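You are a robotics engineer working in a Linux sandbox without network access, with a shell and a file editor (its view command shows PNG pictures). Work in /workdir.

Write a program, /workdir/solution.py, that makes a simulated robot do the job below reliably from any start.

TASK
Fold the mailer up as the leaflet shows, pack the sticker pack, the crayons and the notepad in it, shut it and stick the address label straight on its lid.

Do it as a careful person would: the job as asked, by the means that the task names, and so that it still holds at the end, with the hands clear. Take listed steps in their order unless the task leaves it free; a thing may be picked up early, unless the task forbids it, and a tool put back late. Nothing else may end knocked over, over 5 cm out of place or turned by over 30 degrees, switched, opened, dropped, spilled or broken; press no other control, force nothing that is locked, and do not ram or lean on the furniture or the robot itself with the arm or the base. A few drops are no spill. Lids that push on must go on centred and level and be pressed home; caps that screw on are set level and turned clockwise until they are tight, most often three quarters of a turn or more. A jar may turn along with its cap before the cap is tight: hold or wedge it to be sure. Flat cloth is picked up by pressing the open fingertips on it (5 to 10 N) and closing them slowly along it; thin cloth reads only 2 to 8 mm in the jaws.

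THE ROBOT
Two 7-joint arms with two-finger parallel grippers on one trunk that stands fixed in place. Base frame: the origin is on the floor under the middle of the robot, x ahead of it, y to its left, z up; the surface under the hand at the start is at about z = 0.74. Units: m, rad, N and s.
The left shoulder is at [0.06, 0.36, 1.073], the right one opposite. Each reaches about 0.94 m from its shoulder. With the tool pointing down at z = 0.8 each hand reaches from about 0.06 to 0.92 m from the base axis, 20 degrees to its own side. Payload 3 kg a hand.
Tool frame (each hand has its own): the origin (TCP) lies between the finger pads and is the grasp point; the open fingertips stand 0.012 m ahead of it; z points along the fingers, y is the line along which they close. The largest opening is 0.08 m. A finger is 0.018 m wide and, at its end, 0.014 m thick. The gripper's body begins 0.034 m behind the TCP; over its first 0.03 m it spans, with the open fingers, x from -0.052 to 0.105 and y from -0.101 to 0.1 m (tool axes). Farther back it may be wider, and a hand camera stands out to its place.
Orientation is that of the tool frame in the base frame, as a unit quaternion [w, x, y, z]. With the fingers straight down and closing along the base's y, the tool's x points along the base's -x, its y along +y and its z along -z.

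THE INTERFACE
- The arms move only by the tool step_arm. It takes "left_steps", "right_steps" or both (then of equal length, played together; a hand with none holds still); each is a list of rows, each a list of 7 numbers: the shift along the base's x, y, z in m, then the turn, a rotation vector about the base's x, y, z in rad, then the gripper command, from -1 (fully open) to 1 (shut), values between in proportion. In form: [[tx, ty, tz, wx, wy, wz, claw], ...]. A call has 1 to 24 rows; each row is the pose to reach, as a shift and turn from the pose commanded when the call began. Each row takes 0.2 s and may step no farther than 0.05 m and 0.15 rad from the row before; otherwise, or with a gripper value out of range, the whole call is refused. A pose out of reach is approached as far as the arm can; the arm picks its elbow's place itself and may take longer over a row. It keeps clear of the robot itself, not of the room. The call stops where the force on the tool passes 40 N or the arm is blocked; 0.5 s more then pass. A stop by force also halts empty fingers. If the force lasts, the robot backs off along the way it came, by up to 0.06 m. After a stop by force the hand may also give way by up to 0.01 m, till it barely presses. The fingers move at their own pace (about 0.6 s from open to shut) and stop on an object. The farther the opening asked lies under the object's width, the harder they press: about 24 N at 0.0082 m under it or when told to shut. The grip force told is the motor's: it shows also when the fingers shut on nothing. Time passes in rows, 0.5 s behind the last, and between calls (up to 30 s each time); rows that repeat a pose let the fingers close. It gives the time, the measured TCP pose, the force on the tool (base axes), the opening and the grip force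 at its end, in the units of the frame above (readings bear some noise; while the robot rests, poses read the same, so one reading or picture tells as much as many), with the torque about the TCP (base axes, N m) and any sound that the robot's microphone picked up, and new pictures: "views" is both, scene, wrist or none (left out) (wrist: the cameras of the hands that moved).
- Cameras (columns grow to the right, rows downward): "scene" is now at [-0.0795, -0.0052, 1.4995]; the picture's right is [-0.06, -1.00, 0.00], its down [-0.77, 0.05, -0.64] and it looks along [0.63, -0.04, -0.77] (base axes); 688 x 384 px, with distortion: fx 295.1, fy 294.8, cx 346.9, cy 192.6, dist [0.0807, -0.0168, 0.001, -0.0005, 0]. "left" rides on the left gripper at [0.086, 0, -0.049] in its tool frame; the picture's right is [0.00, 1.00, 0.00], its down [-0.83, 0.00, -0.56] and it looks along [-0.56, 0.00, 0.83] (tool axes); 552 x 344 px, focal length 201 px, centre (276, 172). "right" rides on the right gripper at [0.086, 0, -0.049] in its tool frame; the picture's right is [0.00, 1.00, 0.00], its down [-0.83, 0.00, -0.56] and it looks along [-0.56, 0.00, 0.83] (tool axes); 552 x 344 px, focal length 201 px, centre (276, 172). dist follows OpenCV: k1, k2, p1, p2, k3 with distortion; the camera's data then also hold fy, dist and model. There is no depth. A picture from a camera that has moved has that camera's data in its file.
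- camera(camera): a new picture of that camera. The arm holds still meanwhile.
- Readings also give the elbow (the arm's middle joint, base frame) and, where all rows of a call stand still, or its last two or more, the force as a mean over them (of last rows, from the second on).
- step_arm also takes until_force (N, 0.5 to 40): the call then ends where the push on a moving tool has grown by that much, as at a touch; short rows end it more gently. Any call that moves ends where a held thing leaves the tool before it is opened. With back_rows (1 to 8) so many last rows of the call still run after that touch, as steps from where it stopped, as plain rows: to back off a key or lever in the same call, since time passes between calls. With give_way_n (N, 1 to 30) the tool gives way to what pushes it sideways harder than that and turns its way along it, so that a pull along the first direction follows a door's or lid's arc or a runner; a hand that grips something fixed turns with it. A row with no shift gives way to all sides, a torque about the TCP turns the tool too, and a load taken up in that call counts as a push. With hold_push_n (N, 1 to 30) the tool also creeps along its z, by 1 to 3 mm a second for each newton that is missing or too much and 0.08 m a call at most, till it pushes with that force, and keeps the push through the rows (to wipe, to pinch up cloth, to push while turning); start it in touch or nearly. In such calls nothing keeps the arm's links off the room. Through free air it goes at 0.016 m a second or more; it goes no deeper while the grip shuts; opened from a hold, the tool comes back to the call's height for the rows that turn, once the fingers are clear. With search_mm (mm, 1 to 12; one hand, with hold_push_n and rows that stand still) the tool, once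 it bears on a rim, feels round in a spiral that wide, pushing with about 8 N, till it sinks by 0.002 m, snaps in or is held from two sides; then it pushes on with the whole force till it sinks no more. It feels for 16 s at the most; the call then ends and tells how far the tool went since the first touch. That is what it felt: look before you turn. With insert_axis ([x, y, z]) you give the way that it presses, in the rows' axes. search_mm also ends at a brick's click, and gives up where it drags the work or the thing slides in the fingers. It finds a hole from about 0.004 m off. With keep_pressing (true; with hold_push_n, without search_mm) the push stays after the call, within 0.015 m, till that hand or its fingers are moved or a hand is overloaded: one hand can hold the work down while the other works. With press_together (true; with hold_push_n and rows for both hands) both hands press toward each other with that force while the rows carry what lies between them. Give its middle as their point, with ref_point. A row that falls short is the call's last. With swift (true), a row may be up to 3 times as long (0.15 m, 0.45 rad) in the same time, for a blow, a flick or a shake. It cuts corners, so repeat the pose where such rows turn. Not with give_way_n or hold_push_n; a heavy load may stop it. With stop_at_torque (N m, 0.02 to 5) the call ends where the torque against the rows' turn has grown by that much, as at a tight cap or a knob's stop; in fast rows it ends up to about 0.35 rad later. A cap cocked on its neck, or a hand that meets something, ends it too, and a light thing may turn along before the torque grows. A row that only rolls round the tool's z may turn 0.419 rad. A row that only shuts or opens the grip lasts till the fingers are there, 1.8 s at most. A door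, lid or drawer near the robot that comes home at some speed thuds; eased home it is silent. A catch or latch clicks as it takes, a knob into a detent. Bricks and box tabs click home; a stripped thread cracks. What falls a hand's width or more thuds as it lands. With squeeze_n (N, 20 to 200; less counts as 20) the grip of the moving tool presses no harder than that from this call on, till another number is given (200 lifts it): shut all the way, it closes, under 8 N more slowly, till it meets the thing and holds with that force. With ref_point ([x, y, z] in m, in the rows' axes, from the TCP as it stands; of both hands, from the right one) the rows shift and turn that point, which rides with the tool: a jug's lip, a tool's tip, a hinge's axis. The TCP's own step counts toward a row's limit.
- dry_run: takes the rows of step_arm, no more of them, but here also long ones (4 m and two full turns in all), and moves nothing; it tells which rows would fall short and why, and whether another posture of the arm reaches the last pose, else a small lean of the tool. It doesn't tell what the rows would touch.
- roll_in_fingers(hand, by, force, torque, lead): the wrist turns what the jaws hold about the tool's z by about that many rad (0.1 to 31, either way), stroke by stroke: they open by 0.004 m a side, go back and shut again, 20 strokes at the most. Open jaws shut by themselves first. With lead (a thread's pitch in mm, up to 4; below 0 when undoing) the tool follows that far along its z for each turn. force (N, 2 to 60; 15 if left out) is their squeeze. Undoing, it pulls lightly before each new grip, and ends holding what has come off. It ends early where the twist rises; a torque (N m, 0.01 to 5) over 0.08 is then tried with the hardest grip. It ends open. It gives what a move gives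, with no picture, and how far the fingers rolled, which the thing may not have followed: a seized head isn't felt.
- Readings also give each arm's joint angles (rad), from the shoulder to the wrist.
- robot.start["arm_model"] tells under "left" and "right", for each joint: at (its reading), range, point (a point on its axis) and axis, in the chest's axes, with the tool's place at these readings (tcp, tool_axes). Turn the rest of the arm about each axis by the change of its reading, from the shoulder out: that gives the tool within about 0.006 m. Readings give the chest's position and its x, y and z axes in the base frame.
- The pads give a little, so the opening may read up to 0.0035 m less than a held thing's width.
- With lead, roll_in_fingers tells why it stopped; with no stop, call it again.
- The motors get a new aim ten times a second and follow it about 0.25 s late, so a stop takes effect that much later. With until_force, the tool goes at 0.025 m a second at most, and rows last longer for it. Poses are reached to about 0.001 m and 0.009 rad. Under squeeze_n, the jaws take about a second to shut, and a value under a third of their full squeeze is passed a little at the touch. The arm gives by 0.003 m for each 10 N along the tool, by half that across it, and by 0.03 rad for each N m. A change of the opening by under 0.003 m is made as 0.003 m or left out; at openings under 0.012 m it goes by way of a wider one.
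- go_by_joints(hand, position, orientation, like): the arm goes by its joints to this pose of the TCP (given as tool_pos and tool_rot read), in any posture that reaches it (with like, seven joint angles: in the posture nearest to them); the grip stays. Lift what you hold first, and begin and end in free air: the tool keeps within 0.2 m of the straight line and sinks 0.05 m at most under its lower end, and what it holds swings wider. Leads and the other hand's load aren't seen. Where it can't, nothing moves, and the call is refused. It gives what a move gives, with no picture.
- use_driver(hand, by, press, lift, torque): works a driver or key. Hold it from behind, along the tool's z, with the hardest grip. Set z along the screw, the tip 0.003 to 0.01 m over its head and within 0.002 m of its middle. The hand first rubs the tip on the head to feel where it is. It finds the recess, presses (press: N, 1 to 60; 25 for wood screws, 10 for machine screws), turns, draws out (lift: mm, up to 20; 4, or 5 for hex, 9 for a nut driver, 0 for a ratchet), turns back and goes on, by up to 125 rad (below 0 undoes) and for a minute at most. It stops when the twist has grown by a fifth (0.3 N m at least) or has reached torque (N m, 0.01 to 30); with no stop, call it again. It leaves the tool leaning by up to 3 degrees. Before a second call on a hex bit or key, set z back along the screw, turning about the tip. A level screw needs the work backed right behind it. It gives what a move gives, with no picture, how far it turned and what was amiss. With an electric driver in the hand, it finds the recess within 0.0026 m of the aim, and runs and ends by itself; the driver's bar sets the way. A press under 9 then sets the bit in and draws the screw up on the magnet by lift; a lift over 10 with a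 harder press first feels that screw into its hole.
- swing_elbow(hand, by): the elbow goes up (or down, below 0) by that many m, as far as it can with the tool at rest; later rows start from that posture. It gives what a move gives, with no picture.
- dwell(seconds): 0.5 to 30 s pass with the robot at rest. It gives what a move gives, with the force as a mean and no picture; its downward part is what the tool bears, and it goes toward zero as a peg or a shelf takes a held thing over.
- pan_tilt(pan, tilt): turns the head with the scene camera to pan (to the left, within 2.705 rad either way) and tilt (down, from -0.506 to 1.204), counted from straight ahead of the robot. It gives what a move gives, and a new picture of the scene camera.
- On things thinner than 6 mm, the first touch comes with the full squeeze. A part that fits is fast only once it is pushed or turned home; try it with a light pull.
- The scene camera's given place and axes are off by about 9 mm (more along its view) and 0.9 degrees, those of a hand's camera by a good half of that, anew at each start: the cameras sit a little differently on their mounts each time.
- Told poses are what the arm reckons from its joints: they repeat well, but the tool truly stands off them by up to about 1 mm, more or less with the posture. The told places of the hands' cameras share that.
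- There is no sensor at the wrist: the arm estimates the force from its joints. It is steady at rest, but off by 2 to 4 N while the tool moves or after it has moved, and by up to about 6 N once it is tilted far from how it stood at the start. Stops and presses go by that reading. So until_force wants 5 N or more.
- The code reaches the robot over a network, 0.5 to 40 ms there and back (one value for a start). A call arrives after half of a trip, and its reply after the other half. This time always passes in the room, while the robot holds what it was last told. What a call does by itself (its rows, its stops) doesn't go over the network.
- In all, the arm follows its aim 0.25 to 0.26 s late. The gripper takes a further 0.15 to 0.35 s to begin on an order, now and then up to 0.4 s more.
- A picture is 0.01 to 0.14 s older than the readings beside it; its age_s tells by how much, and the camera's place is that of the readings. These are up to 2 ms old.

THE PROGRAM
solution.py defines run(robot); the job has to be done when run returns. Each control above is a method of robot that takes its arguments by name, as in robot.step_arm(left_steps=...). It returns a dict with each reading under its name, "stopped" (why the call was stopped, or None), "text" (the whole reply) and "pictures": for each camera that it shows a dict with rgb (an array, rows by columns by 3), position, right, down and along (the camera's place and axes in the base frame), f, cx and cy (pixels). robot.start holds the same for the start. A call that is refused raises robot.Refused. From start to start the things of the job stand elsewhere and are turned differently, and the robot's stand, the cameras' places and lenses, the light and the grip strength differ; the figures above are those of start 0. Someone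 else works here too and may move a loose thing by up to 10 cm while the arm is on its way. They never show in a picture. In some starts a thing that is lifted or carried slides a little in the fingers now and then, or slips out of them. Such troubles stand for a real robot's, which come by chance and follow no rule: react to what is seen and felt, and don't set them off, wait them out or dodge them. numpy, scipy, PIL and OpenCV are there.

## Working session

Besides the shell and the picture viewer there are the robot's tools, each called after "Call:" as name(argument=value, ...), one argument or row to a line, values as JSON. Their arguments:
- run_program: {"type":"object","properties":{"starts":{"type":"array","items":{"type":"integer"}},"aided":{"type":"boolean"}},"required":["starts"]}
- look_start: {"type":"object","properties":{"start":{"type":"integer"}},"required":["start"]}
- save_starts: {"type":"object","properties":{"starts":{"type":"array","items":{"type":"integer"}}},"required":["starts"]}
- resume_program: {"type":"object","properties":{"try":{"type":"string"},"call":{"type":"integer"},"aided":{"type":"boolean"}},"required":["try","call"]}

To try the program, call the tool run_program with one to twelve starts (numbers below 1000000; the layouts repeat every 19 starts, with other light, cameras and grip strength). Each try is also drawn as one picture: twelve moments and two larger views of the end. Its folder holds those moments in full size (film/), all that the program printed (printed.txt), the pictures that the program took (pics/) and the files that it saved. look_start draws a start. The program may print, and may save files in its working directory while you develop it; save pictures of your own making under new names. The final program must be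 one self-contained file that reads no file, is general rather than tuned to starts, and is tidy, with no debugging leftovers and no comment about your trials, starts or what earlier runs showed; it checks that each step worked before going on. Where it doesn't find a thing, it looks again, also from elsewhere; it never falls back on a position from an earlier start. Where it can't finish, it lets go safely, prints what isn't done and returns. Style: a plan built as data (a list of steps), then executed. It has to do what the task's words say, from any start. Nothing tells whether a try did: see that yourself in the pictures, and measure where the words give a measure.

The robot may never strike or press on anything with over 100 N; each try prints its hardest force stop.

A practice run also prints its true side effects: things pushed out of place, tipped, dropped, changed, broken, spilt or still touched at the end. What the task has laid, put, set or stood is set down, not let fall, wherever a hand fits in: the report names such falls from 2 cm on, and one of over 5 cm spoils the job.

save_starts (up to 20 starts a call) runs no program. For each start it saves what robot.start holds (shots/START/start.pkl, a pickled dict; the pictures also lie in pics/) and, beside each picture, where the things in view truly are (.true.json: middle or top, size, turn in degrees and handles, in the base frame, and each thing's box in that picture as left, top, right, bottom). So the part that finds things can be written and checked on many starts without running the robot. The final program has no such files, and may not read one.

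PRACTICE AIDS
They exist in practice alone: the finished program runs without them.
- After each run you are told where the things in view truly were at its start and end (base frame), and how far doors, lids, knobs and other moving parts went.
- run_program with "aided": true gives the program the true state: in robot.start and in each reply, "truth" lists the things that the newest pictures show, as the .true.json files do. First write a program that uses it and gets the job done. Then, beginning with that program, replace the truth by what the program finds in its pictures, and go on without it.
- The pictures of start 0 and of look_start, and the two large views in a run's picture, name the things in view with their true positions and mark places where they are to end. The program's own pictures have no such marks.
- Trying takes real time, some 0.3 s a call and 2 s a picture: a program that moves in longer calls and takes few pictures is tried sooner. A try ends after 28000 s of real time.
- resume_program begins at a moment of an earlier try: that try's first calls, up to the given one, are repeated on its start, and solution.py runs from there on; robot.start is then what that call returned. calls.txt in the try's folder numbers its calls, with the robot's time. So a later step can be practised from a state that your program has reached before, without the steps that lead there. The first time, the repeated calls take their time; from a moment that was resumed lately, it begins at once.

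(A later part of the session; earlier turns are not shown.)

```bash
cd /workdir && cat src/c_eyes.py
```

```text
# ---------------------------------------------------------------- seeing

WOOD = np.array([200.0, 177.0, 128.0])      # the table top in white light
LABEL = np.array([60.0, 85.0])
Item = namedtuple("Item", "size colour")
ITEMS = {
    "sticker pack": Item((50, 100, 17), lambda r, g, b: (b < 0.56 * g) & (r > 0.95 * g) & (r < 1.3 * g)),
    "crayons": Item((46, 98, 18), lambda r, g, b: (r < 0.86 * g - 4) & (b > r) & (b < 1.1 * g)),
    "notepad": Item((50, 76, 16), lambda r, g, b: (b > 1.14 * g + 4) & (b > 1.05 * r) & (r > g + 2)),
}
LOW, OVER_TRAY, OVER_FEEDER = range(3)
MOUNT_SPREAD = np.array([5.0, 5.0, 10.0, 0.5, 0.5, 0.5])     # mm and degrees that a camera may sit off


def white_balance(picture):
    """The gains that give the table its true colour in a picture that mostly shows the table."""
    colours = cv2.blur(np.float32(picture["rgb"]), (5, 5))[::3, ::3].reshape(-1, 3)
    yellowness = colours[:, 1] - colours[:, 2]
    return WOOD / np.median(colours[yellowness >= np.percentile(yellowness, 88)], axis=0)


class View:
    """A white-balanced picture and its camera. `mount` corrects the camera's told place and axes."""

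    def __init__(self, camera, picture, mount, gains):
        self.camera = camera
        self.told_place = np.array(picture["position"], float)
        self.told_axes = Rotation.from_matrix(np.transpose([picture[k] for k in ("right", "down", "along")])).as_matrix()
        self.focal = np.array([picture["f"], picture.get("fy", picture["f"])])
        self.centre = np.array([picture["cx"], picture["cy"]])
        self.lens = np.array(picture.get("dist", np.zeros(5)), float)
        self.remount(mount)
        self.rgb = np.float32(picture["rgb"] * gains)
        self.size = np.array(self.rgb.shape[1::-1])
        self.red, self.green, self.blue = cv2.split(cv2.GaussianBlur(self.rgb, (0, 0), 0.8))
        self.light = (self.red + self.green + self.blue) / 3 + 10
        self.magenta = 0.68 * self.red + 0.32 * self.blue - self.green      # zero on wood and on all greys
        self.pink = np.float32((self.magenta > 0.075 * self.light) & (self.red > self.blue * 0.92)
                               & (0.35 * self.red + 0.65 * self.blue - self.green > 0.035 * self.light))
        self.wood = np.float32((self.blue < 0.86 * self.green) & (self.blue > 0.45 * self.green)
                               & (self.red > self.green) & (self.light > 55)) * (1 - self.pink)

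    def remount(self, mount):
        self.place = self.told_place + self.told_axes @ mount[:3] / 1000
        self.axes = self.told_axes @ cv2.Rodrigues(np.radians(mount[3:]))[0]

    def _distort(self, flat):
        k1, k2, p1, p2, k3 = self.lens
        x, y = flat[..., 0], flat[..., 1]
        r = np.minimum(x * x + y * y, 2.5)
        bulge = 1 + r * (k1 + r * (k2 + r * k3))
        return np.stack([x * bulge + 2 * p1 * x * y + p2 * (r + 2 * x * x), y * bulge + 2 * p2 * x * y + p1 * (r + 2 * y * y)], -1)

    def project(self, points):
        seen = (points - self.place) @ self.axes
        return self.centre + self.focal * self._distort(seen[..., :2] / np.maximum(seen[..., 2:], 1e-4))

    def rays(self, pixels):
        flat = goal = (pixels - self.centre) / self.focal
        for _ in range(6 if self.lens.any() else 0):
            flat = flat + goal - self._distort(flat)
        return np.concatenate([flat, np.ones_like(flat[..., :1])], -1) @ self.axes.T

    def at_height(self, pixels, z):
        rays = self.rays(np.asarray(pixels, float))
        return self.place + rays * (z - self.place[2]) / np.minimum(rays[..., 2:], -1e-3)

    def shows(self, pixels, margin=0):
        return ((pixels >= margin) & (pixels <= self.size - 1 - margin)).all(-1)

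    @staticmethod
    def sample(image, pixels):
        return map_coordinates(image, [pixels[..., 1], pixels[..., 0]], order=1, prefilter=False)


def panels_met(view, frame, placed, pixels):
    """For each pixel, the number of the nearest panel that its ray meets, or -1."""
    eye, rays = frame.local(view.place), view.rays(pixels) @ frame.axes
    nearest, met = np.full(len(rays), np.inf), np.full(len(rays), -1)
    for number, (name, (axes, shift)) in enumerate(placed.items()):
        start, along = (eye - shift) @ axes, rays @ axes
        way = (CARD * (start[2] > CARD / 2) - start[2]) / (along[:, 2] + 1e-12)
        normals, limits = PANELS[name].bounds
        inside = ((start[:2] + way[:, None] * along[:, :2]) @ normals.T <= limits).all(1) & (way > 0) & (way < nearest)
        nearest[inside], met[inside] = way[inside], number
    return met


def place_points(frame, placed, numbers, points):
    """Where points of the flat blank lie in the room, each on the panel with its number."""
    axes, shifts = (np.array(part) for part in zip(*placed.values()))
    return frame.world(np.einsum("nij,nj->ni", axes[numbers], points) + shifts[numbers])


class Outline:
    """The points of the mailer's rim that stand against the background in a view, and where the view has them."""

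    def __init__(self, view, frame, bends, reach):
        self.view, placed = view, fold(bends)
        eye = frame.local(view.place)
        faces = np.array([CARD * ((eye - shift) @ axes[:, 2] > CARD / 2) for axes, shift in placed.values()])
        numbers, points = RIM.numbers, np.column_stack([RIM.points, faces[RIM.numbers]])
        pixels, ahead, beyond = (view.project(place_points(frame, placed, numbers, points + np.pad(step, ((0, 0), (0, 1)))))
                                 for step in (0 * RIM.outward, RIM.outward[:, ::-1] * (1, -1), RIM.outward))
        normals = (ahead - pixels)[:, ::-1] * (1, -1)
        normals /= np.linalg.norm(normals, axis=1, keepdims=True) + 1e-9
        normals *= np.sign(((beyond - pixels) * normals).sum(1, keepdims=True))
        keep = view.shows(pixels, reach + 3)
        keep &= view.sample(view.pink + view.wood, pixels - 3 * normals) > 0.5        # else something hides it
        for offset, on_card in ((-2.0, True), (1.5, False), (4.0, False)):
            keep &= (panels_met(view, frame, placed, pixels + offset * normals) >= 0) == on_card
        self.numbers, self.points, self.normals = numbers[keep], points[keep], normals[keep]
        self.offsets = self._edge_offsets(pixels[keep], reach)
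        self.found = np.isfinite(self.offsets)
        self.goals = pixels[keep] + np.nan_to_num(self.offsets)[:, None] * self.normals

    def _edge_offsets(self, pixels, reach):
        """How far along its normal each point finds the end of the pink; nan where it finds none."""
        view, steps = self.view, np.arange(-reach, reach + 0.1, 0.5)
        def along(image, offset):
            return view.sample(image, pixels[:, None] + (steps + offset)[None, :, None] * self.normals[:, None])
        drop = along(view.magenta, -1) - along(view.magenta, 1)
        edge = (along(view.pink, -2) > 0.5) & (along(view.pink, 2.5) < 0.5) & (drop > 3)
        best = np.clip(np.argmax(drop * edge / (1 + (steps / reach) ** 2), axis=1), 1, len(steps) - 2)
        before, peak, after = (drop[np.arange(len(pixels)), best + k] for k in (-1, 0, 1))
        offsets = steps[best] + 0.25 * np.clip((after - before) / np.maximum(2 * peak - before - after, 1e-3), -2, 2)
        return np.where(edge.any(1), offsets, np.nan)

    def misses(self, frame, placed):
        pixels = self.view.project(place_points(frame, placed, self.numbers, self.points))
        return ((pixels - self.goals) * self.normals).sum(1)[self.found]


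def fit_mailer(views, frame, bends, free=(), mounts=None, reaches=(10, 6, 3, 2)):
    """Fits the mailer's place, the `free` bends and, if given, the cameras' `mounts` to its outline in the views.

    Gives the frame, the bends and the share of the outline that then lies where it should.
    """
    cameras = sorted(mounts or ())
    def state(values):
        for k, camera in enumerate(cameras):
            mounts[camera] = values[3 + len(free):][6 * k:6 * k + 6] * MOUNT_SPREAD
        for view in views if cameras else ():
            view.remount(mounts[view.camera])
        return frame.moved(*values[:3]), {**bends, **{n: float(bends.get(n, 0) + v) for n, v in zip(free, values[3:])}}
    def misses(values):
        moved, bent = state(values)
        placed = fold(bent)
        return np.concatenate([*(outline.misses(moved, placed) for outline in outlines), values * stiffness])
    stiffness = np.array([0.01] * 3 + [0.1] * len(free) + [1.0] * 6 * len(cameras))
    values = np.zeros(len(stiffness))
    for reach in reaches:
        outlines = [Outline(view, *state(values), reach) for view in views]
        miss = misses(values)
        slopes = np.transpose([(misses(values + 0.01 * unit) - miss) / 0.01 for unit in np.eye(len(values))])
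        step = np.zeros(len(values))
        for _ in range(6):
            weights = 1 / (1 + ((miss + slopes @ step) / (0.25 * reach)) ** 2)
            weights[-len(values):] = 1
            step = -np.linalg.solve(slopes.T * weights @ slopes, slopes.T * weights @ miss)
        values = values + step
    hits = np.sum(np.abs(misses(values)[:-len(values)]) < 1.2)
    return (*state(values), hits / max(60, sum(len(outline.found) for outline in outlines)))


def search_mailer(views, near, bends, shift, angle):
    """The frame, up to `shift` mm and `angle` degrees from `near`, at which most of the mailer falls on pink."""
    points = place_points(Frame((0, 0, 0), 0), fold(bends), *SPOTS)
    for shifts, angles in ((span(-shift, shift, 20), span(-angle, angle, 10)), (span(-18, 18, 6), span(-9, 9, 3))):
        offsets = np.array([(dx, dy, 0) for dx in shifts for dy in shifts])
        scores = np.zeros((len(angles), len(offsets)))
        for k, degrees in enumerate(angles):
            spots = near.moved(0, 0, degrees).world(1000 * points) + offsets[:, None] / 1000
            for view in views:
                pixels = view.project(spots)
                scores[k] += np.where(view.shows(pixels), view.sample(view.pink, pixels), 0.6).sum(1)
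        k, j = np.unravel_index(scores.argmax(), scores.shape)
        near = near.moved(*offsets[j, :2], angles[k])
    return near


def gauge_bend(views, frame, bends, name):
    """Of the ways in which a crease may stand, that in which the panels best match the shades of the views."""
    ways = possible_bends(name)
    placings = [fold({**bends, **way}) for way in ways]
    carried = np.flatnonzero([bool(ways[0].keys() & lineage(panel)) for panel in PANELS])
    rim = np.isin(RIM.numbers, carried)
    costs = np.zeros(len(ways))
    for view in views:
        swept = view.project(np.vstack([place_points(frame, placed, RIM.numbers[rim], np.pad(RIM.points[rim], ((0, 0), (0, 1))))
                                        for placed in placings]))
        low, high = np.clip([swept.min(0) - 4, swept.max(0) + 4], 0, view.size - 1)
        stride = max(1.0, np.sqrt(np.prod(high - low) / 2500))
        pixels = np.mgrid[low[0]:high[0]:stride, low[1]:high[1]:stride].reshape(2, -1).T
        if view.camera in HANDS:        # what is neither card nor table low in the picture may be the hand's own fingers
            pixels = pixels[(view.sample(view.pink + view.wood, pixels) > 0.5) | (pixels[:, 1] < 0.66 * view.size[1])]
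        pink, shade = view.sample(view.pink, pixels) > 0.5, np.log(view.sample(view.light, pixels))
        for k, placed in enumerate(placings):
            met = panels_met(view, frame, placed, pixels)
            on = pink & (met >= 0)
            means = np.bincount(met[on], shade[on], len(PANELS)) / np.maximum(np.bincount(met[on], minlength=len(PANELS)), 1)
            costs[k] += np.sum(pink != (met >= 0)) + np.minimum(((shade[on] - means[met[on]]) / 0.4) ** 2, 1).sum()
    return ways[costs.argmin()]


def stray_share(view, frame, bends):
    """The share of the mailer's visible spots that fall well out on the bare table. Panels seen edge on don't count."""
    spots, lifted = (place_points(frame, fold(bends), SPOTS[0], SPOTS[1] + height * UP) for height in (0, 1000))
    distances = np.linalg.norm(spots - view.place, axis=1)
    facing = np.abs(((lifted - spots) * (spots - view.place)).sum(1)) > 0.25 * distances
    pixels, pixel_size = view.project(spots[facing]), 1000 * distances[facing] / view.focal[0]
    bare = np.sum(view.sample(cv2.distanceTransform(np.uint8(view.wood), cv2.DIST_L2, 3) - 1, pixels) * pixel_size > 3)
    return bare / max(bare + view.sample(view.pink, pixels).sum(), 30)


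def find_table_edge(views, y):
    """The x of the table's front edge near that y, where its bright top ends."""
    xs, ys = np.arange(0.15, 0.55, 0.001), np.linspace(y - 0.3, y + 0.3, 121)
    found = []
    for view in views:
        pixels = view.project(np.stack(np.broadcast_arrays(xs[:, None], ys, TABLE), -1))
        green = view.sample(view.green, pixels)
        usable = view.shows(pixels, 2) & (view.sample(cv2.dilate(view.pink, np.ones((7, 7))), pixels) == 0)
        both = usable[6:] & usable[:-6] & (view.sample(view.wood, pixels)[6:] > 0)
        rise = np.sum((green[6:] - green[:-6]) * both, 1) / np.maximum(both.sum(1), 30)
        if rise.max() > 25:
            near = (np.abs(np.arange(len(rise)) - rise.argmax()) < 5) & (rise > rise.max() / 2)
            found.append(np.average(xs[3:-3][near], weights=rise[near]))
    agreed = [x for x in found if abs(x - np.median(found)) < 0.006]
    return np.mean(agreed) if len(agreed) > len(views) / 2 else None


def item_pixels(view, item):
    """The largest patch of an item's colour."""
    mask = np.uint8(item.colour(view.red, view.green, view.blue) & (view.light > 22))
    count, patches = cv2.connectedComponents(cv2.dilate(mask, np.ones((3, 3))))
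    sizes = np.bincount(patches[mask > 0], minlength=count)
    return np.argwhere((patches == sizes.argmax()) & (mask > 0))[:, ::-1]


def find_item(view, item, floor, tolerance):
    """The frame of the top of a boxed item that lies at the height `floor`, with Y along it; None if it isn't seen."""
    pixels = item_pixels(view, item)
    if len(pixels) < 40:
        return None
    directions = np.array([heading(a)[:2] for a in range(0, 360, 15)]).T
    extents = (pixels @ directions).max(0)
    corners = np.array([(x, y, z) for x in (-0.5, 0.5) for y in (-0.5, 0.5) for z in (-1, 0)]) * item.size
    middle = Frame(view.at_height(pixels.mean(0), floor + item.size[2] / 1000), 0)
    def misses(values):
        miss = (view.project(middle.moved(*values).world(corners)) @ directions).max(0) - extents
        return miss - np.clip(np.median(miss), -1, 2)       # blur thins or thickens a patch all round
    best = min((least_squares(misses, (0, 0, yaw), loss="soft_l1", max_nfev=20) for yaw in (-60, 0, 60)), key=lambda fit: fit.cost)
    millimetres = np.abs(best.fun).mean() * 1000 * np.linalg.norm(middle.origin - view.place) / view.focal[0]
    return middle.moved(*best.x) if millimetres < tolerance else None


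def find_label(view, plane, reach, shade, start=-np.inf):
    """Where the label lies within `reach` mm of the origin of the frame `plane`: X, Y and its turn from Y. Else None.

    It is taken to be brighter than `shade`. What lies before Y = `start` is hidden.
    """
    steps = np.arange(-reach, reach + 1.0)
    pixels = view.project(plane.world(np.stack(np.broadcast_arrays(steps, steps[:, None], 0.0), -1)))
    whiteness = view.sample(np.minimum(view.green, 4 * view.blue - 3 * view.green) * (1 - view.pink), pixels)
    white = cv2.morphologyEx(np.uint8((whiteness > shade) & (steps[:, None] > start)), cv2.MORPH_CLOSE, np.ones((5, 5)))
    cv2.drawContours(white, cv2.findContours(white, cv2.RETR_EXTERNAL, cv2.CHAIN_APPROX_SIMPLE)[0], -1, 1, cv2.FILLED)
    solid = cv2.morphologyEx(white, cv2.MORPH_OPEN, cv2.getStructuringElement(cv2.MORPH_ELLIPSE, (25, 25)))
    for contour in cv2.findContours(solid, cv2.RETR_EXTERNAL, cv2.CHAIN_APPROX_NONE)[0]:
        outline = contour[:, 0] - reach
        middle, size, angle = cv2.minAreaRect(outline)
        width, length = size if abs(wrap(angle, 180)) < 45 else size[::-1]
        seen, angle = outline[outline[:, 1] > start + 4], wrap(angle, 90)
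        fits = abs(length - LABEL[1]) < 8 or (len(seen) < len(outline) and 35 < length < LABEL[1])
        if fits and abs(width - LABEL[0]) < 8 and cv2.contourArea(contour) > 0.8 * width * length:
            def misses(values):
                beyond = np.abs((seen - values[:2]) @ turn(UP, values[2])[:2, :2]) - values[3:] / 2
                return np.append(beyond.max(1), 0.1 * (values[3:] - LABEL))
            guess = (*(middle + (length - LABEL[1]) / 2 * heading(angle + 90)[:2]), angle, *LABEL)
            return tuple(least_squares(misses, guess, loss="cauchy", f_scale=0.7).x[:3])
    return None


class Room:
    """How far each place on the table is from the things that stand on it."""
    CELL = 0.004
    CORNER = np.array([0.15, -0.8])

    def __init__(self, views, edge, tray, label):
        cells = self.CORNER + self.CELL * np.stack(np.mgrid[:230, :400], -1)
        points = np.concatenate([cells, np.full_like(cells[..., :1], TABLE)], -1)
        bare = np.any([view.sample(view.wood + view.pink, view.project(points)) > 0.5 for view in views], axis=0)
        bare = cv2.morphologyEx(np.uint8(bare | (cells[..., 0] < edge + 0.015)), cv2.MORPH_CLOSE, np.ones((3, 3)))
        bare = cv2.morphologyEx(bare, cv2.MORPH_OPEN, np.ones((7, 7))) > 0
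        from_tray, from_label = (np.linalg.norm(cells - place[:2], axis=-1) for place in (tray, label))
        frees = np.logical_or.accumulate([bare & (from_tray > 0.075) & (from_label > 0.055), from_tray < 0.175, from_label < 0.14])
        self.gaps = [1000 * self.CELL * (distance_transform_edt(free) - distance_transform_edt(~free)) for free in frees]

    def gap(self, points, level):
        """Millimetres from each point (x, y) to the nearest thing that reaches up to that level."""
        cells = np.moveaxis((points - self.CORNER) / self.CELL, -1, 0)
        return map_coordinates(self.gaps[level], cells, order=0, mode="nearest")
```

```bash
cd /workdir && cat src/d_bench.py
```

```text
# ---------------------------------------------------------------- looking about and moving the mailer

INWARD, AHEAD, OUTWARD, BEHIND = 180.0, 90.0, 0.0, 270.0     # bearings in a hand's own frame
CAMERAS = ("scene", *HANDS)
ELBOWS_UP = (0.08, -0.32, 0.0, 2.79, 0.0, 0.67, 0.08)
HOLD_POSTURE = (0.8, 0.2, -0.1, 2.7, 1.0, 0.5, -1.9)
LOOKOUTS = ((0.40, 0.34), (0.52, 0.42), (0.42, 0.47), (0.60, 0.33))     # x and sideways distance, m
TRAY_FLOOR = TABLE + 0.004
FEEDER_TOP = TABLE + 0.075
OVERHANG = 29.0             # mm of the front wall that stick out over the table's edge
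GOOD_FIT = 0.62             # share of the mailer's outline that has to match the views

# The room that a step needs round the mailer, as (X from, X to, Y from, Y to, what it passes above), in mm.
# X runs out to the side of the hand that does the step.
BOX = [(-102, 102, -62, 62, LOW), (-140, 140, 40, 110, OVER_TRAY), (-90, 90, 110, 135, OVER_FEEDER)]
FLAPS = [(-222, 222, -60, 60, LOW), (-150, 150, -115, 115, LOW)]
SLIDE_ROOM = [(190, 260, 0, 55, OVER_TRAY), (100, 170, 100, 140, OVER_TRAY)]
BLANK = FLAPS + [(-136, 136, 140, 210, LOW), (-83, 83, 210, 283, LOW)]


class Bench:
    """What is known of the table and of the mailer on it, and the ways to shift the mailer."""

    def __init__(self, robot):
        self.robot, self.arms = robot, Arms(robot)
        self.mounts = {camera: np.zeros(6) for camera in CAMERAS}
        self.gains = {}
        self.mailer = Frame((0.5, 0.0, TABLE), -90)     # the frame of the mailer's base
        self.bends = {}                                 # degrees that each crease is bent
        self.unsure = set()                             # creases that were bent since the last check
        self.edge = self.room = self.label = None
        self.items = {}
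        self.holder, self.lean = None, 0.0              # the hand that pinches the front wall
        self.loads = {}                                 # for each hand, what it carries and the pose where it took that
        self.attempt = 0

    # -- looking

    def look(self, *cameras):
        views = []
        for camera in cameras:
            picture = self.robot.camera(camera=camera)["pictures"][camera]
            if camera not in self.gains:
                self.gains[camera] = white_balance(picture)
            views.append(View(camera, picture, self.mounts[camera], self.gains[camera]))
        return views

    def expect(self, bends):
        """Notes the bends that a move is about to leave in the card."""
        self.bends.update(bends)
        self.unsure.update(name for name in bends if not name.endswith(("wall top", "inner wall")))

    def still_holds(self, hand):
        """Whether a hand has kept its load; one that is gone is forgotten."""
        name = self.loads[hand][0]
        if self.arms.opening(hand) < (ITEMS[name].size[0] - 6 if name in ITEMS else 0.15):
            del self.loads[hand]
        return hand in self.loads

    def free_hands(self):
        return [hand for hand in HANDS if hand != self.holder]

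    def parked(self, hand, mailer=None, shift=0.0):
        """A pose clear of the mailer from which the hand's camera sees it."""
        x, y, _ = (mailer or self.mailer).origin
        y = min(y - 0.33, -0.3) if hand == "right" else np.clip(y + 0.33, 0.27, 0.43)
        frame = Frame((np.clip(x - 0.05, 0.42, 0.48), y, TABLE), -90, SIDE[hand])
        return frame.pose((0, -shift, 200 + shift), attitude(-50), self.arms.aim[hand].gap if hand in self.loads else WIDEST)

    def aside(self, hand, pose, outward, up=0.0):
        return shifted(pose, self.mailer.of(hand).axes @ (outward, 0, up))

    def park(self, shift=0.0):
        self.retire({hand: self.parked(hand, shift=shift) for hand in self.free_hands()})

    def retire(self, poses):
        """Takes hands that are clear of everything to these poses, with the elbows up and the wrists unwound."""
        arms = self.arms
        away = [hand for hand, pose in poses.items() if np.linalg.norm(arms.aim[hand].place - pose.place) > 0.06]
        for hand in list(filter(arms.wound_up, away)):
            arms.take_posture(hand, ELBOWS_UP, shifted(poses[hand], (0, -50 * SIDE[hand], 50)))
            away.remove(hand)
        arms.move({hand: [pose] for hand, pose in poses.items()}, rest=1)
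        for hand in filter(arms.wound_up, away):
            arms.take_posture(hand, ELBOWS_UP)

    def lookout(self, hand, number):
        x, aside = LOOKOUTS[number % len(LOOKOUTS)]
        aside = max(aside, 0.3 - SIDE[hand] * self.mailer.origin[1] * bool(self.bends))
        return Frame((x, 0, TABLE), -90, SIDE[hand]).pose((1000 * aside, 0, 240), attitude(BEHIND), WIDEST)

    def seek(self, hand, what, find, views=()):
        """Finds a thing in the views at hand, else in new ones from other places."""
        for number in range(len(LOOKOUTS) + 1):
            if number:
                self.arms.go(hand, self.lookout(hand, number - 1), rest=1)
                views = self.look(hand, "scene")
            found = next(filter(None, map(find, views)), None)
            if found:
                return found
        raise Trouble(f"the {what} is nowhere to be seen")

    def seek_item(self, name, views=()):
        self.items[name] = self.seek("left", name, lambda view: find_item(view, ITEMS[name], TRAY_FLOOR, 5.0), views)

    def seek_label(self, views=()):
        plane = Frame((0.58, -0.38, FEEDER_TOP), -90)
        x, y, angle = self.seek("right", "label", lambda view: find_label(view, plane, 300, 135), views)
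        self.label = Frame(plane.world((x, y, 0)), plane.yaw + angle)

    def survey(self):
        """Finds everything on the table. Seen from three sides, the flat blank also shows how the cameras sit."""
        arms = self.arms
        self.retire({hand: self.lookout(hand, self.attempt) for hand in HANDS})
        self.robot.pan_tilt(pan=0.0, tilt=0.92)
        views = self.look(*CAMERAS)
        guesses = [search_mailer(views, Frame((0.5, 0.0, TABLE), yaw), {}, 240, 30) for yaw in range(0, 360, 60)]
        fits = [fit_mailer(views, guess, {}, mounts=self.mounts, reaches=(14, 10, 6, 3)) for guess in guesses]
        self.mailer = max(fits, key=lambda fit: fit[2])[0]
        square = Frame(self.mailer.origin, -90)
        for at, camera in (((140, -70, 240), -60), ((140, 30, 180), 10)):
            arms.move({hand: [square.of(hand).pose(at, attitude(camera), WIDEST)] for hand in HANDS}, rest=2)
            views += self.look(*HANDS)
        self.mailer, _, share = fit_mailer(views, self.mailer, {}, mounts=self.mounts, reaches=(14, 10, 6, 3, 2, 2))
        self.edge = find_table_edge(views, self.mailer.origin[1])
        if share < 0.8 or self.edge is None:
            raise Trouble("the blank and the table's edge are not clearly seen")
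        for name in ITEMS:
            self.seek_item(name, [view for view in views if view.camera == "left"])
        self.seek_label([view for view in views if view.camera == "right"])
        self.room = Room(views, self.edge, np.mean([item.origin for item in self.items.values()], axis=0), self.label.origin)

    def locate(self, *gauged):
        """Parks the free hands and finds the mailer, its lid's bends and those of the `gauged` creases."""
        for shift in (0, 50, 100):
            self.park(shift)
            views = self.look("scene", *self.free_hands())
            for reach in (0, 140):
                frame = search_mailer(views, self.mailer, self.bends, reach, 40) if reach else self.mailer
                frame, bends, share = self._match(views, frame, gauged)
                if share > GOOD_FIT:
                    self.mailer, self.bends = frame, bends
                    return
        raise Trouble("the mailer is not clearly seen")

    def may_rock(self):
        """While the back wall is low, a raised front wall lets the mailer rest on its base or on its lid."""
        return bool("front wall" in self.bends and self.bends["back wall"] < 45)

    def _match(self, views, frame, gauged):
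        bends = dict(self.bends)
        gauged = ["base"] * self.may_rock() + [name for name in PANELS if name in gauged and name != "base"]
        loose = sorted({*gauged, "back wall", "lid"}) if bends else []
        for _ in range(2):
            for name in gauged:
                bends.update(gauge_bend(views, frame, bends, name))
            before = frame
            frame, bends, share = fit_mailer(views, frame, bends, loose)
            if share > GOOD_FIT and np.linalg.norm(before.local(frame.origin)) < 4:
                break
        return frame, bends, share

    def approach(self, routes, **options):
        """Takes the hands near the mailer and makes sure that it has not been moved meanwhile."""
        self.arms.move(routes, **options)
        if np.median([stray_share(view, self.mailer, self.bends) for view in self.look("scene", *self.free_hands())]) > 0.045:
            raise Trouble("the mailer is no longer where it was")

    # -- choosing where the mailer is to stand

    @staticmethod
    def spots(places, hand, points):
        """For each place (x, y, yaw) of the mailer, where points (X, Y) of a hand's frame lie on the table."""
        spots = np.array([SIDE[hand] * x + 1j * y for x, y in points]) / 1000
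        spots = places[:, :1] + 1j * places[:, 1:2] + np.exp(1j * np.radians(places[:, 2:])) * spots
        return np.stack([spots.real, spots.imag], -1)

    def place(self):
        return np.array([[*self.mailer.origin[:2], self.mailer.yaw]])

    def clearance(self, places, needs, hand="right"):
        """For each place of the mailer, the mm that are left round the room it needs."""
        gaps = [np.full(len(places), np.inf)]
        for x0, x1, y0, y1, level in needs:
            border = [(x, y) for x in span(x0, x1, 20) for y in span(y0, y1, 20) if x in (x0, x1) or y in (y0, y1)]
            gaps.append(self.room.gap(self.spots(places, hand, border), level).min(1))
        return np.min(gaps, axis=0)

    def from_shoulder(self, places, hand, point):
        """For each place of the mailer, the mm from a hand's shoulder to a point (X, Y) of its frame."""
        return 1000 * np.linalg.norm(self.spots(places, hand, [point])[:, 0] - self.arms.chains[hand].points[1, :2], axis=1)

    def cramp(self, places, hand):
        """For each place of the mailer, the mm by which that hand's wrist would come too near its shoulder."""
        return np.maximum(320 - self.from_shoulder(places, hand, (190, -110)), 280 - self.from_shoulder(places, hand, (300, 0))).clip(0)

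    def best_place(self, xs, ys, yaws, liked, needs, hand, body, penalty):
        """The frame near `liked` that has room for the step, and for the mailer's `body` on the way there."""
        places = np.stack(np.meshgrid(xs, ys, yaws), -1).reshape(-1, 3)
        here = np.array([*self.mailer.origin[:2], np.mean(yaws) + wrap(self.mailer.yaw - np.mean(yaws))])
        on_way = np.min([self.clearance(here + (places - here) * share, body, hand) for share in (0.25, 0.5, 0.75)], axis=0)
        room = np.minimum(self.clearance(places, body + needs, hand), 22) + np.minimum(on_way, 8)
        x, y, yaw = places[np.argmin((((places - liked) / (0.018, 0.036, 5.0)) ** 2).sum(1) - 4 * room + penalty(places))]
        return Frame((x, y, TABLE), yaw)

    def work_place(self, needs, hand, body, hands=HANDS, crowding=lambda places: 0):
        def penalty(places):
            return sum(self.cramp(places, each) ** 2 for each in hands) / 12 + crowding(places)
        xs = span(max(0.36, self.edge + 0.075), 0.58, 0.01)
        yaws = SIDE[hand] * span(-10, 25, 5) - 90       # turned farther back, the mailer would have that hand lean on its shoulder
        return self.best_place(xs, span(-0.26, 0.16, 0.01), yaws, (0.47, 0.0, -90), needs, hand, body, penalty)

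    # -- sliding the flat blank

    def bring_to_edge(self, needs, penalty):
        """Slides the blank till its front wall sticks out squarely over the table's edge."""
        x, ys = self.edge + (117 - OVERHANG) / 1000, span(-0.26, 0.16, 0.01)
        goal = self.best_place([x], ys, [-90], (x, -0.04, -90), needs, "right", [], penalty)
        for _ in range(12):
            across, ahead, _ = goal.local(self.mailer.origin)
            angle = wrap(goal.yaw - self.mailer.yaw)
            if abs(across) < 14 and abs(ahead) < 4 and abs(angle) < 3:
                return
            stop = goal
            if abs(angle) > 45:
                yaw = self.mailer.yaw + angle / np.ceil(abs(angle) / 45)
                stop = self.best_place(span(x - 0.02, x + 0.15, 0.01), ys, [yaw], (*goal.origin[:2], yaw), [], "right", BLANK, lambda places: 0)
            self.slide(stop)
            self.locate()
        raise Trouble("the blank does not follow the fingers")

    def slide(self, goal):
        """One stroke of both hands, pressed on the blank. It is longer by what the arms give and the fingers slip."""
        arms, start = self.arms, self.mailer
        angle, shift = wrap(goal.yaw - start.yaw), goal.origin - start.origin
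        angle = 1.35 * angle + np.clip(angle, -1, 1)
        shift *= 1.08 + 0.004 / max(np.linalg.norm(shift), 0.004)
        askew = wrap(start.yaw + angle / 2 + 90)
        askew -= np.clip(askew, *np.clip(30 - abs(angle) / 2, 0, 20) * np.array([-1, 1]))
        places = self.place() + np.outer((0, 0.5, 1), (*shift[:2], angle)) - (0, 0, askew)
        apart = {"left": 130, "right": 120 if self.clearance(places, SLIDE_ROOM).min() > 8 else 62}
        def fingers(hand, share, height):
            blank = Frame(start.origin + shift * share, start.yaw + angle * share)
            frame = Frame(blank.world((0, 15, 0)), blank.yaw - askew, SIDE[hand])
            axes = attitude(OUTWARD, 15, 40 - SIDE[hand] * wrap(frame.yaw + 90))        # never leaning toward the shoulder
            return frame.pose((apart[hand], 0, height + np.abs(axes[2, :2]) @ (9, 14)), axes)
        self.approach({hand: [fingers(hand, 0, 120)] for hand in HANDS})
        arms.move({hand: [fingers(hand, 0, 7)] for hand in HANDS})
        arms.move({hand: [fingers(hand, 0, -1)] for hand in HANDS}, pace=TOUCH)
        arms.move({hand: [fingers(hand, share, -1) for share in span(0, 1, 0.125)] for hand in HANDS}, pace=6, swing=0.05, may_stop=True)
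        arms.move({hand: [raised(arms.aim[hand], 90)] for hand in HANDS})

    # -- holding the mailer by its front wall

    def wall_grip(self, hand, frame=None, lift=0.0, gap=0.0):
        """The pose of a hand that pinches the front wall, with the mailer standing at `frame`."""
        at = (80 - self.lean / 5, -59, 46 + lift + self.lean / 15)
        return (frame or self.mailer).of(hand).pose(at, attitude(OUTWARD, self.lean, OUTWARD), gap, (0, 0, 0))

    def take_hold(self, hand, lean):
        if (self.holder, self.lean) == (hand, lean):
            return
        arms = self.arms
        if self.holder:
            self.let_go()
            self.locate()
        self.lean = lean
        around = self.wall_grip(hand, gap=56)
        before = shifted(around, -18 * self.mailer.axes[:, 1])
        arms.go(hand, self.parked(hand, shift=50))
        arms.take_posture(hand, HOLD_POSTURE, raised(shifted(before, self.mailer.of(hand).axes @ (35, -25, 0)), 80))
        self.approach({hand: [raised(before, 50)]})
        arms.go(hand, before, around, pace=25)
        self.holder = hand
        if not 1.0 < arms.grip(hand, 0) < 8.0:
            raise Trouble("the front wall is not between the fingers")
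        self.bends["front wall"] = 90

    def carry(self, goal):
        """Draws the mailer over the table to the goal and holds it down there."""
        hand, other = self.holder, OTHER[self.holder]
        if np.linalg.norm(self.mailer.local(goal.origin)) > 12 or abs(wrap(goal.yaw - self.mailer.yaw)) > 3:
            self.arms.move({hand: [self.wall_grip(hand, lift=2), self.wall_grip(hand, goal, 2)],
                            other: [self.arms.aim[other], self.parked(other, goal)]}, pace=14, swing=0.05)
            self.mailer = goal
        self.arms.go(hand, self.wall_grip(hand, lift=-3 - self.lean / 12), pace=2)
        if self.arms.opening(hand) < 1.0:
            raise Trouble("the front wall has slipped out of the fingers")
        self.locate()

    def let_go(self):
        hand, arms, ahead = self.holder, self.arms, self.mailer.axes[:, 1]
        self.holder = None
        arms.grip(hand, 56)
        before = shifted(arms.aim[hand], -18 * ahead)
        arms.go(hand, before, raised(before, 55), raised(shifted(before, self.mailer.of(hand).axes @ (35, -25, 0)), 80))

    def press(self, hand, pose, newtons):
        """Sets the fingers down on the card at `pose` and leans on it."""
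        self.arms.go(hand, raised(pose, 5))
        self.arms.go(hand, raised(pose, -GIVE * newtons), pace=TOUCH)
```

```bash
cd /workdir && sed -n 1,260p src/e_job.py
```

```text
# ---------------------------------------------------------------- the job

SET_TIME = 25.0             # s that a crease is held over-bent, so that it stays folded
LABEL_POSTURE = (-0.7, 0.3, 0.3, 2.6, 1.7, 0.95, -0.7)
LID_TOP = 59.5              # mm above the table
LABEL_DROOP = 46.0          # degrees that the label slopes down from the fingers
LABEL_ASIDE = 17.0          # mm that the leaflet shows the label right of the lid's middle
SHELF_ROOM = [(-302, -60, 222, 288, OVER_TRAY), (-178, -122, 222, 275, LOW)]
LID_ROOM = [(60, 284, 228, 298, OVER_TRAY), (158, 245, 225, 297, LOW), (120, 185, 145, 200, OVER_TRAY),
            (-335, -135, -25, 25, OVER_TRAY), (-225, -155, -105, 105, OVER_TRAY)]
HOLD_ROOM = [(-268, -90, -170, 45, OVER_TRAY), (-236, -180, -90, -35, LOW)]
EARS_ROOM = [(200, 268, -30, 100, LOW), (150, 305, -120, 100, OVER_TRAY), (100, 180, 100, 168, OVER_TRAY), (180, 290, 100, 170, OVER_FEEDER)]
SIDE_ROOM = [(100, 222, -60, 60, LOW), (200, 308, -75, -5, LOW), (200, 348, -78, 0, OVER_TRAY), (180, 240, -165, -78, OVER_TRAY),
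             (40, 330, 60, 195, OVER_FEEDER)]
SHUT_ROOM = [(-300, 300, -85, -30, OVER_TRAY), (-110, 20, 110, 235, OVER_FEEDER), (40, 160, -170, -60, OVER_TRAY)]


class Job(Bench):
    """The steps of the job, and the checks on them."""

    def require(self, bends):
        """Looks at the mailer and makes sure that these creases are bent at least so far."""
        self.locate(*bends)
        self.unsure.clear()
        for name, least in bends.items():
            if self.bends[name] < least:
                raise Trouble(f"the {name} stands at only {self.bends[name]:.0f} degrees")

    # -- the back wall

    def lid_shelf(self, angle, aside=0.0):
        """The pose of the open left hand whose lower finger carries the tuck flap, with the back wall bent by `angle`."""
        at = np.array([58 + aside, 59, -20]) + 205 * turn((1, 0, 0), angle)[:, 1]
        return self.mailer.of("left").pose(at, attitude(BEHIND, 48, OUTWARD), WIDEST, (0, -WIDEST / 2, FINGERTIP))

    def lid_pusher(self, hand, angle, aside=0.0, slack=0.0):
        """The pose of a finger behind the lid, with the back wall bent by `angle`."""
        radius = np.interp(angle, [90, 135], [200, 120])
        axes = attitude(BEHIND, np.interp(angle, [90, 135], [42, 22]), np.interp(angle, [80, 125], [0, 90]))
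        _, along, normal = turn((1, 0, 0), angle).T
        at = np.array([np.interp(angle, [80, 115], [58, 0]) + aside, 59, 1.5]) + radius * along - (1.5 + slack) * normal
        return self.mailer.of(hand).pose(at, axes, point=leading_corner(axes, normal))

    def lid_room(self, places, hand):
        """For each place of the mailer, the mm to spare if that hand is to push the lid up."""
        return np.minimum(self.clearance(places, LID_ROOM, hand), self.from_shoulder(places, OTHER[hand], (260, 0)) - 300)

    def make_room_for_walls(self):
        def crowding(places):
            room = np.max([self.lid_room(places, hand) for hand in HANDS], axis=0)
            return self.cramp(places, "left") ** 2 / 60 - 4 * np.minimum(room, 22)
        self.bring_to_edge(BLANK + SHELF_ROOM, crowding)

    def start_back_wall(self):
        """Tips the blank over the table's edge, gets a finger under the lid and bends it up far enough to reach under later."""
        self.make_room_for_walls()
        arms, shelf = self.arms, self.lid_shelf
        tipper, on_base = (self.mailer.pose(at, attitude(BEHIND)) for at in ((-25, -113, 0), (0, -25, CARD)))
        self.approach({"right": [raised(on_base, 140), raised(tipper, 90)], "left": [raised(shelf(17, 38), 70)]})
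        arms.move({"right": [raised(tipper, 9)], "left": [shelf(17, 38)]})
        arms.go("right", raised(tipper, -4), pace=3, rest=2)
        arms.go("left", shelf(17), pace=12)
        arms.go("right", raised(tipper, 20), pace=5)
        arms.go("right", raised(on_base, 40))
        self.press("right", on_base, 15)
        arms.go("left", *map(shelf, span(17, 60, 8)), pace=20, rest=2)
        self.expect({"back wall": 22})
        arms.go("left", *map(shelf, span(60, 21, 8)), shelf(21, 100), pace=20)
        arms.move({"left": [raised(shelf(21, 100), 90)], "right": [raised(on_base, 120)]})

    def raise_back_wall(self):
        arms, rest = self.arms, max(self.bends["back wall"], 20)
        hand = max(("right", "left"), key=lambda hand: min(self.lid_room(self.place(), hand)[0], 20))
        helper, pusher = OTHER[hand], partial(self.lid_pusher, hand)
        lean = 20 * (helper == "right")     # upright so near its shoulder, that wrist would be in the lid's way
        holder = self.mailer.of(helper).pose((188, 0, CARD), attitude(OUTWARD, lean, OUTWARD), 70, (9 * (lean > 0), 0, FINGERTIP))
        self.approach({helper: [raised(holder, 120)]})
        self.press(helper, holder, 16)
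        beside = pusher(rest, 47, 24)
        arms.go(hand, raised(beside, 110), beside)
        arms.go(hand, pusher(rest, 0, 24), pace=12)
        self.expect({"base": 0, "back wall": 84, "lid": 9})
        arms.go(hand, *map(pusher, span(rest, 154, 6)), pace=20)
        arms.wait(SET_TIME)
        arms.go(hand, *map(pusher, span(154, 82, 6)), pace=25)
        arms.move({hand: [pusher(82, 120)], helper: [raised(holder, 110)]})

    # -- the front wall

    def wall_pusher(self, angle, slack=0.0):
        """The pose of a left finger under the front wall, bent by `angle`."""
        along, normal = (np.array([0, -np.cos(a), np.sin(a)]) for a in np.radians([angle, angle + 90]))
        axes = attitude(AHEAD, np.interp(angle, [0, 20], [30, 43]), BEHIND)
        at = np.array([35, -58, 1.5]) - (1.5 + slack) * normal
        at += 58 * along + 10 * axes[:, 2] if angle < 45 else 46 * along
        return self.mailer.of("left").pose(at, axes, point=leading_corner(axes, normal))

    def raise_front_wall(self):
        self.make_room_for_walls()
        arms, pusher = self.arms, self.wall_pusher
        holder = self.mailer.pose((25, 15, CARD), attitude(BEHIND, 42, AHEAD), point=(-9, 0, FINGERTIP))
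        under = pusher(-1, 2)
        before = shifted(under, -12 * self.mailer.axes[:, 1])
        self.approach({"left": [raised(before, 70)], "right": [raised(holder, 100)]})
        arms.move({"left": [before, under], "right": [raised(holder, 30)]})
        self.press("right", holder, 16)
        self.expect({"front wall": 80})
        arms.go("left", *map(pusher, span(0, 128, 10)), pace=12)
        arms.go("left", pusher(140), pace=TOUCH, may_stop=True)     # here the ears meet the side flaps
        arms.wait(SET_TIME)
        arms.go("left", *[pusher(angle, 2) for angle in span(130, 70, 10)], pace=20)
        clear = {"left": raised(pusher(70, 10), 90), "right": raised(holder, 130)}
        arms.move({hand: [pose, self.aside(hand, pose, 70, 20)] for hand, pose in clear.items()})

    # -- the ears

    def front_ear_pusher(self, hand, angle, slack=0.0):
        """The pose of a finger behind the front ear, bent by `angle`."""
        axes, normal = attitude(np.interp(angle, [40, 100], [-55, -75]), 8, -30), heading(angle + 90)
        at = (94.8, -59, 36) + np.interp(angle, [0, 60], [50, 42]) * heading(angle) - (CARD / 2 + slack) * normal
        return self.mailer.of(hand).pose(at, axes, point=leading_corner(axes, normal))

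    def back_ear_pusher(self, hand, angle, slack=0.0):
        """The pose of a hand astride the back ear, bent by `angle`; it keeps in front of the lid."""
        camera, toward, gap = (np.interp(angle, [10, 40, 55, 70, 125, 150], values) for values in
                               ([12, -3, -35, -62, -85, -88], [12, 0, -18, -38, -45, -55], [70, 48, 34, 30, 30, 4]))
        axes, normal = attitude(camera, np.interp(angle, [110, 150], [30, 24]), toward), heading(-angle - 90)
        hinge = (94.8, np.interp(angle, [60, 130], [60, 65]), np.interp(angle, [12, 40], [32, 28]))      # the back wall gives way
        at = hinge + np.interp(angle, [30, 85, 128], [46, 33, 47]) * heading(-angle) - (CARD / 2 + slack) * normal
        return self.mailer.of(hand).pose(at, axes, gap, (leading_corner(axes, normal)[0], -gap / 2, FINGERTIP))

    def fold_ears(self, hand):
        self.take_hold(OTHER[hand], lean=35)
        self.carry(self.work_place(EARS_ROOM + HOLD_ROOM, hand, FLAPS + BOX))
        for name, action in ((hand + " back ear", self.fold_back_ear), (hand + " front ear", self.fold_front_ear)):
            if self.bends.get(name, 0) < 70:
                self.expect({name: 84})
                action(hand)

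    def fold_back_ear(self, hand):
        arms, pusher = self.arms, self.back_ear_pusher
        astride = pusher(hand, 0, 12 + 58 / np.tan(np.radians(np.clip(self.bends["back wall"], 68, 90))))
        above = raised(astride, 62)
        arms.go(hand, self.aside(hand, above, 40), above, astride)
        arms.go(hand, *[pusher(hand, angle) for angle in span(0, 163, 12)], pace=12, rest=3, may_stop=True)
        clear = pusher(hand, 78, 10)
        arms.go(hand, *[pusher(hand, angle, 3) for angle in span(163, 85, 15)], clear, drawn_back(clear, 50), pace=20)
        arms.go(hand, shifted(arms.aim[hand], self.mailer.of(hand).axes @ (70, -20, 60)))
        self.park()

    def fold_front_ear(self, hand):
        arms, pusher = self.arms, self.front_ear_pusher
        arms.go(hand, raised(pusher(hand, 0, 14), 70), pusher(hand, 0, 14))
        arms.go(hand, *[pusher(hand, angle) for angle in span(0, 150, 15)], pace=12, rest=3)
        clear = pusher(hand, 68, 15)
        arms.go(hand, *[pusher(hand, angle, 3) for angle in span(150, 75, 15)], clear, raised(clear, 50), pace=20)

    # -- the sides

    def side_shelf(self, hand, tip, lean=42.0, gap=WIDEST, along=-42.0):
        """The pose of an open hand, leaning outward, with the outer finger's tip at `tip` (X, height)."""
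        return self.mailer.of(hand).pose((tip[0], along, tip[1]), attitude(BEHIND, lean, OUTWARD), gap, (0, -gap / 2, FINGERTIP))

    def side_pusher(self, hand, angle):
        """The pose of the outer finger just above the outer wall, bent by `angle`."""
        tip = (98.3, 0) + 58 * heading(angle)[:2] + 27 * heading(angle + 36)[:2]
        return self.side_shelf(hand, tip, *(np.interp(angle, [25, 85], v) for v in ([42, 22], [WIDEST, 55], [-30, -5])))

    def roller(self, hand, pad, height, gap):
        """The pose with the inner finger's pad at X = `pad` and its tip at that height."""
        return self.mailer.of(hand).pose((pad, -6, height), attitude(BEHIND), gap, (0, gap / 2, FINGERTIP))

    def fold_side(self, hand):
        first = self.bends.get(OTHER[hand] + " outer wall", 0) < 45
        self.take_hold(OTHER[hand], lean=35 if first else 0)
        self.carry(self.work_place(SIDE_ROOM + HOLD_ROOM * first, hand, BOX + (FLAPS if first else SIDE_ROOM)[:1]))
        if self.bends.get(hand + " outer wall", 0) < 25:
            self.raise_side(hand)
        if self.bends["back wall"] < 83:
            self.square_back_wall(hand)
        self.roll_side(hand)

    def raise_side(self, hand):
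        """Tips the mailer to get a finger under the side flap, and bends the outer wall up."""
        arms, helper = self.arms, OTHER[hand]
        aside = self.side_shelf(hand, (232, 14))
        arms.go(hand, raised(aside, 60))
        arms.move({hand: [aside], helper: [self.wall_grip(helper, lift=40)]}, pace=12, rest=1)
        arms.go(hand, self.side_shelf(hand, (206, 14)), pace=8)
        arms.move({helper: [self.wall_grip(helper, lift=-3)], hand: [self.side_shelf(hand, (197, 27))]}, pace=8)
        self.expect({hand + " outer wall": 40})
        arms.go(hand, *[self.side_pusher(hand, angle) for angle in span(12, 75, 8)], pace=10, rest=1)
        arms.go(hand, *[self.side_pusher(hand, angle) for angle in span(75, 28, 8)], pace=20)

    def square_back_wall(self, hand):
        """Pushes the lid from behind, so that the back wall stands as upright as its crease allows."""
        arms = self.arms
        def behind(angle, out):
            at = (out, 59 + 195 * np.cos(np.radians(angle)), 195)
            return self.mailer.of(hand).pose(at, attitude(BEHIND, 42, OUTWARD), point=(9, 14, FINGERTIP))
        back = min(68, self.bends["back wall"] - 4)
        arms.go(hand, opened(raised(arms.aim[hand], 50), 40), behind(95, 165), behind(back, 150), behind(back, 55))
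        arms.go(hand, behind(103, 55), pace=12, rest=2)
        arms.go(hand, behind(80, 55), pace=12)
        arms.go(hand, behind(80, 165))
        self.bends["back wall"] = 86

    def roll_side(self, hand):
        """Rolls the inner wall over the ears, clamps it to the outer wall and presses it till its two tabs click into their slots."""
        arms, clicks = self.arms, self.arms.clicks
        def roller(*stations, **options):
            arms.go(hand, *[self.roller(hand, *station) for station in stations], **options)
        rolling = (102, 79, 65), (84, 68, 65), (72, 58, 65), (62, 46, 65), (60, 28, 65), (62, 20, 65)
        if self.bends.get(hand + " inner wall", 0) < 20:
            roller((215, 150, 30), (210, 68, 30))
            roller((165, 78, 30), (125, 84, 30), *rolling, pace=7)
        else:       # a side that has sprung back hangs over the ears, so its outer wall has to stand up first
            shelf = partial(self.side_shelf, hand, along=-6)
            arms.go(hand, self.roller(hand, 215, 150, 30), shelf((165, 110), 25, 70), shelf((165, 42), 25, 70))
            arms.go(hand, shelf((130, 42), 25, 70), shelf((105, 45), 25, 70), shelf((105, 45), 12, 55), pace=6, swing=0.07)
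            roller((57, 43, 48), (60, 28, 46), (62, 20, 44), pace=6, swing=0.07)
        self.expect(side_bends(hand, SPRUNG))
        roller((74, 20, 28), (86, 21, 18), pace=2)
        for height in (12, 11, 10, 9):
            roller((95, 22, 0), pace=2, rest=3, may_stop=True)
            if arms.opening(hand) < 3 * CARD + 1.5:
                roller((95, height, 0), pace=2, rest=3, may_stop=True, squeeze_n=20)
                roller((95, 19, 0), pace=4, squeeze_n=200)
            roller((86, 21, 18), rest=2)
            if arms.clicks >= clicks + 2:
                roller((86, 9, 18), pace=2, rest=2, may_stop=True)
                roller((80, 24, 30), (80, 90, 30))
                break
        else:
            roller(*reversed(rolling), pace=12)
            if not self.attempt:
                raise Trouble("the tabs have not both clicked in")
        self.bends.update({hand + " front ear": 90, hand + " back ear": 90, **side_bends(hand, LATCHED)})
        roller((200, 140, 60))

    # -- packing

    def make_room_to_pack(self):
        """Stands the box where the arm passes its open lid on the way to the tray."""
        def crowding(places):
            items = np.array([item.origin[:2] for item in self.items.values()]) - places[:, None, :2]
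            left = -(items * np.stack([np.cos(np.radians(places[:, 2:])), np.sin(np.radians(places[:, 2:]))], -1)).sum(-1)
            return 1500 * np.maximum(0.28 - left.min(1), 0)
        self.take_hold("left", lean=0)
        self.carry(self.work_place([(-160, 160, -35, 35, OVER_TRAY)], "right", BOX, ["left"], crowding))
        self.let_go()

    @staticmethod
    def item_grip(frame, at, gap):
        return frame.pose(at, attitude(BEHIND, 10, BEHIND), gap)

    def pick_item(self, name):
        arms, item = self.arms, ITEMS[name]
```

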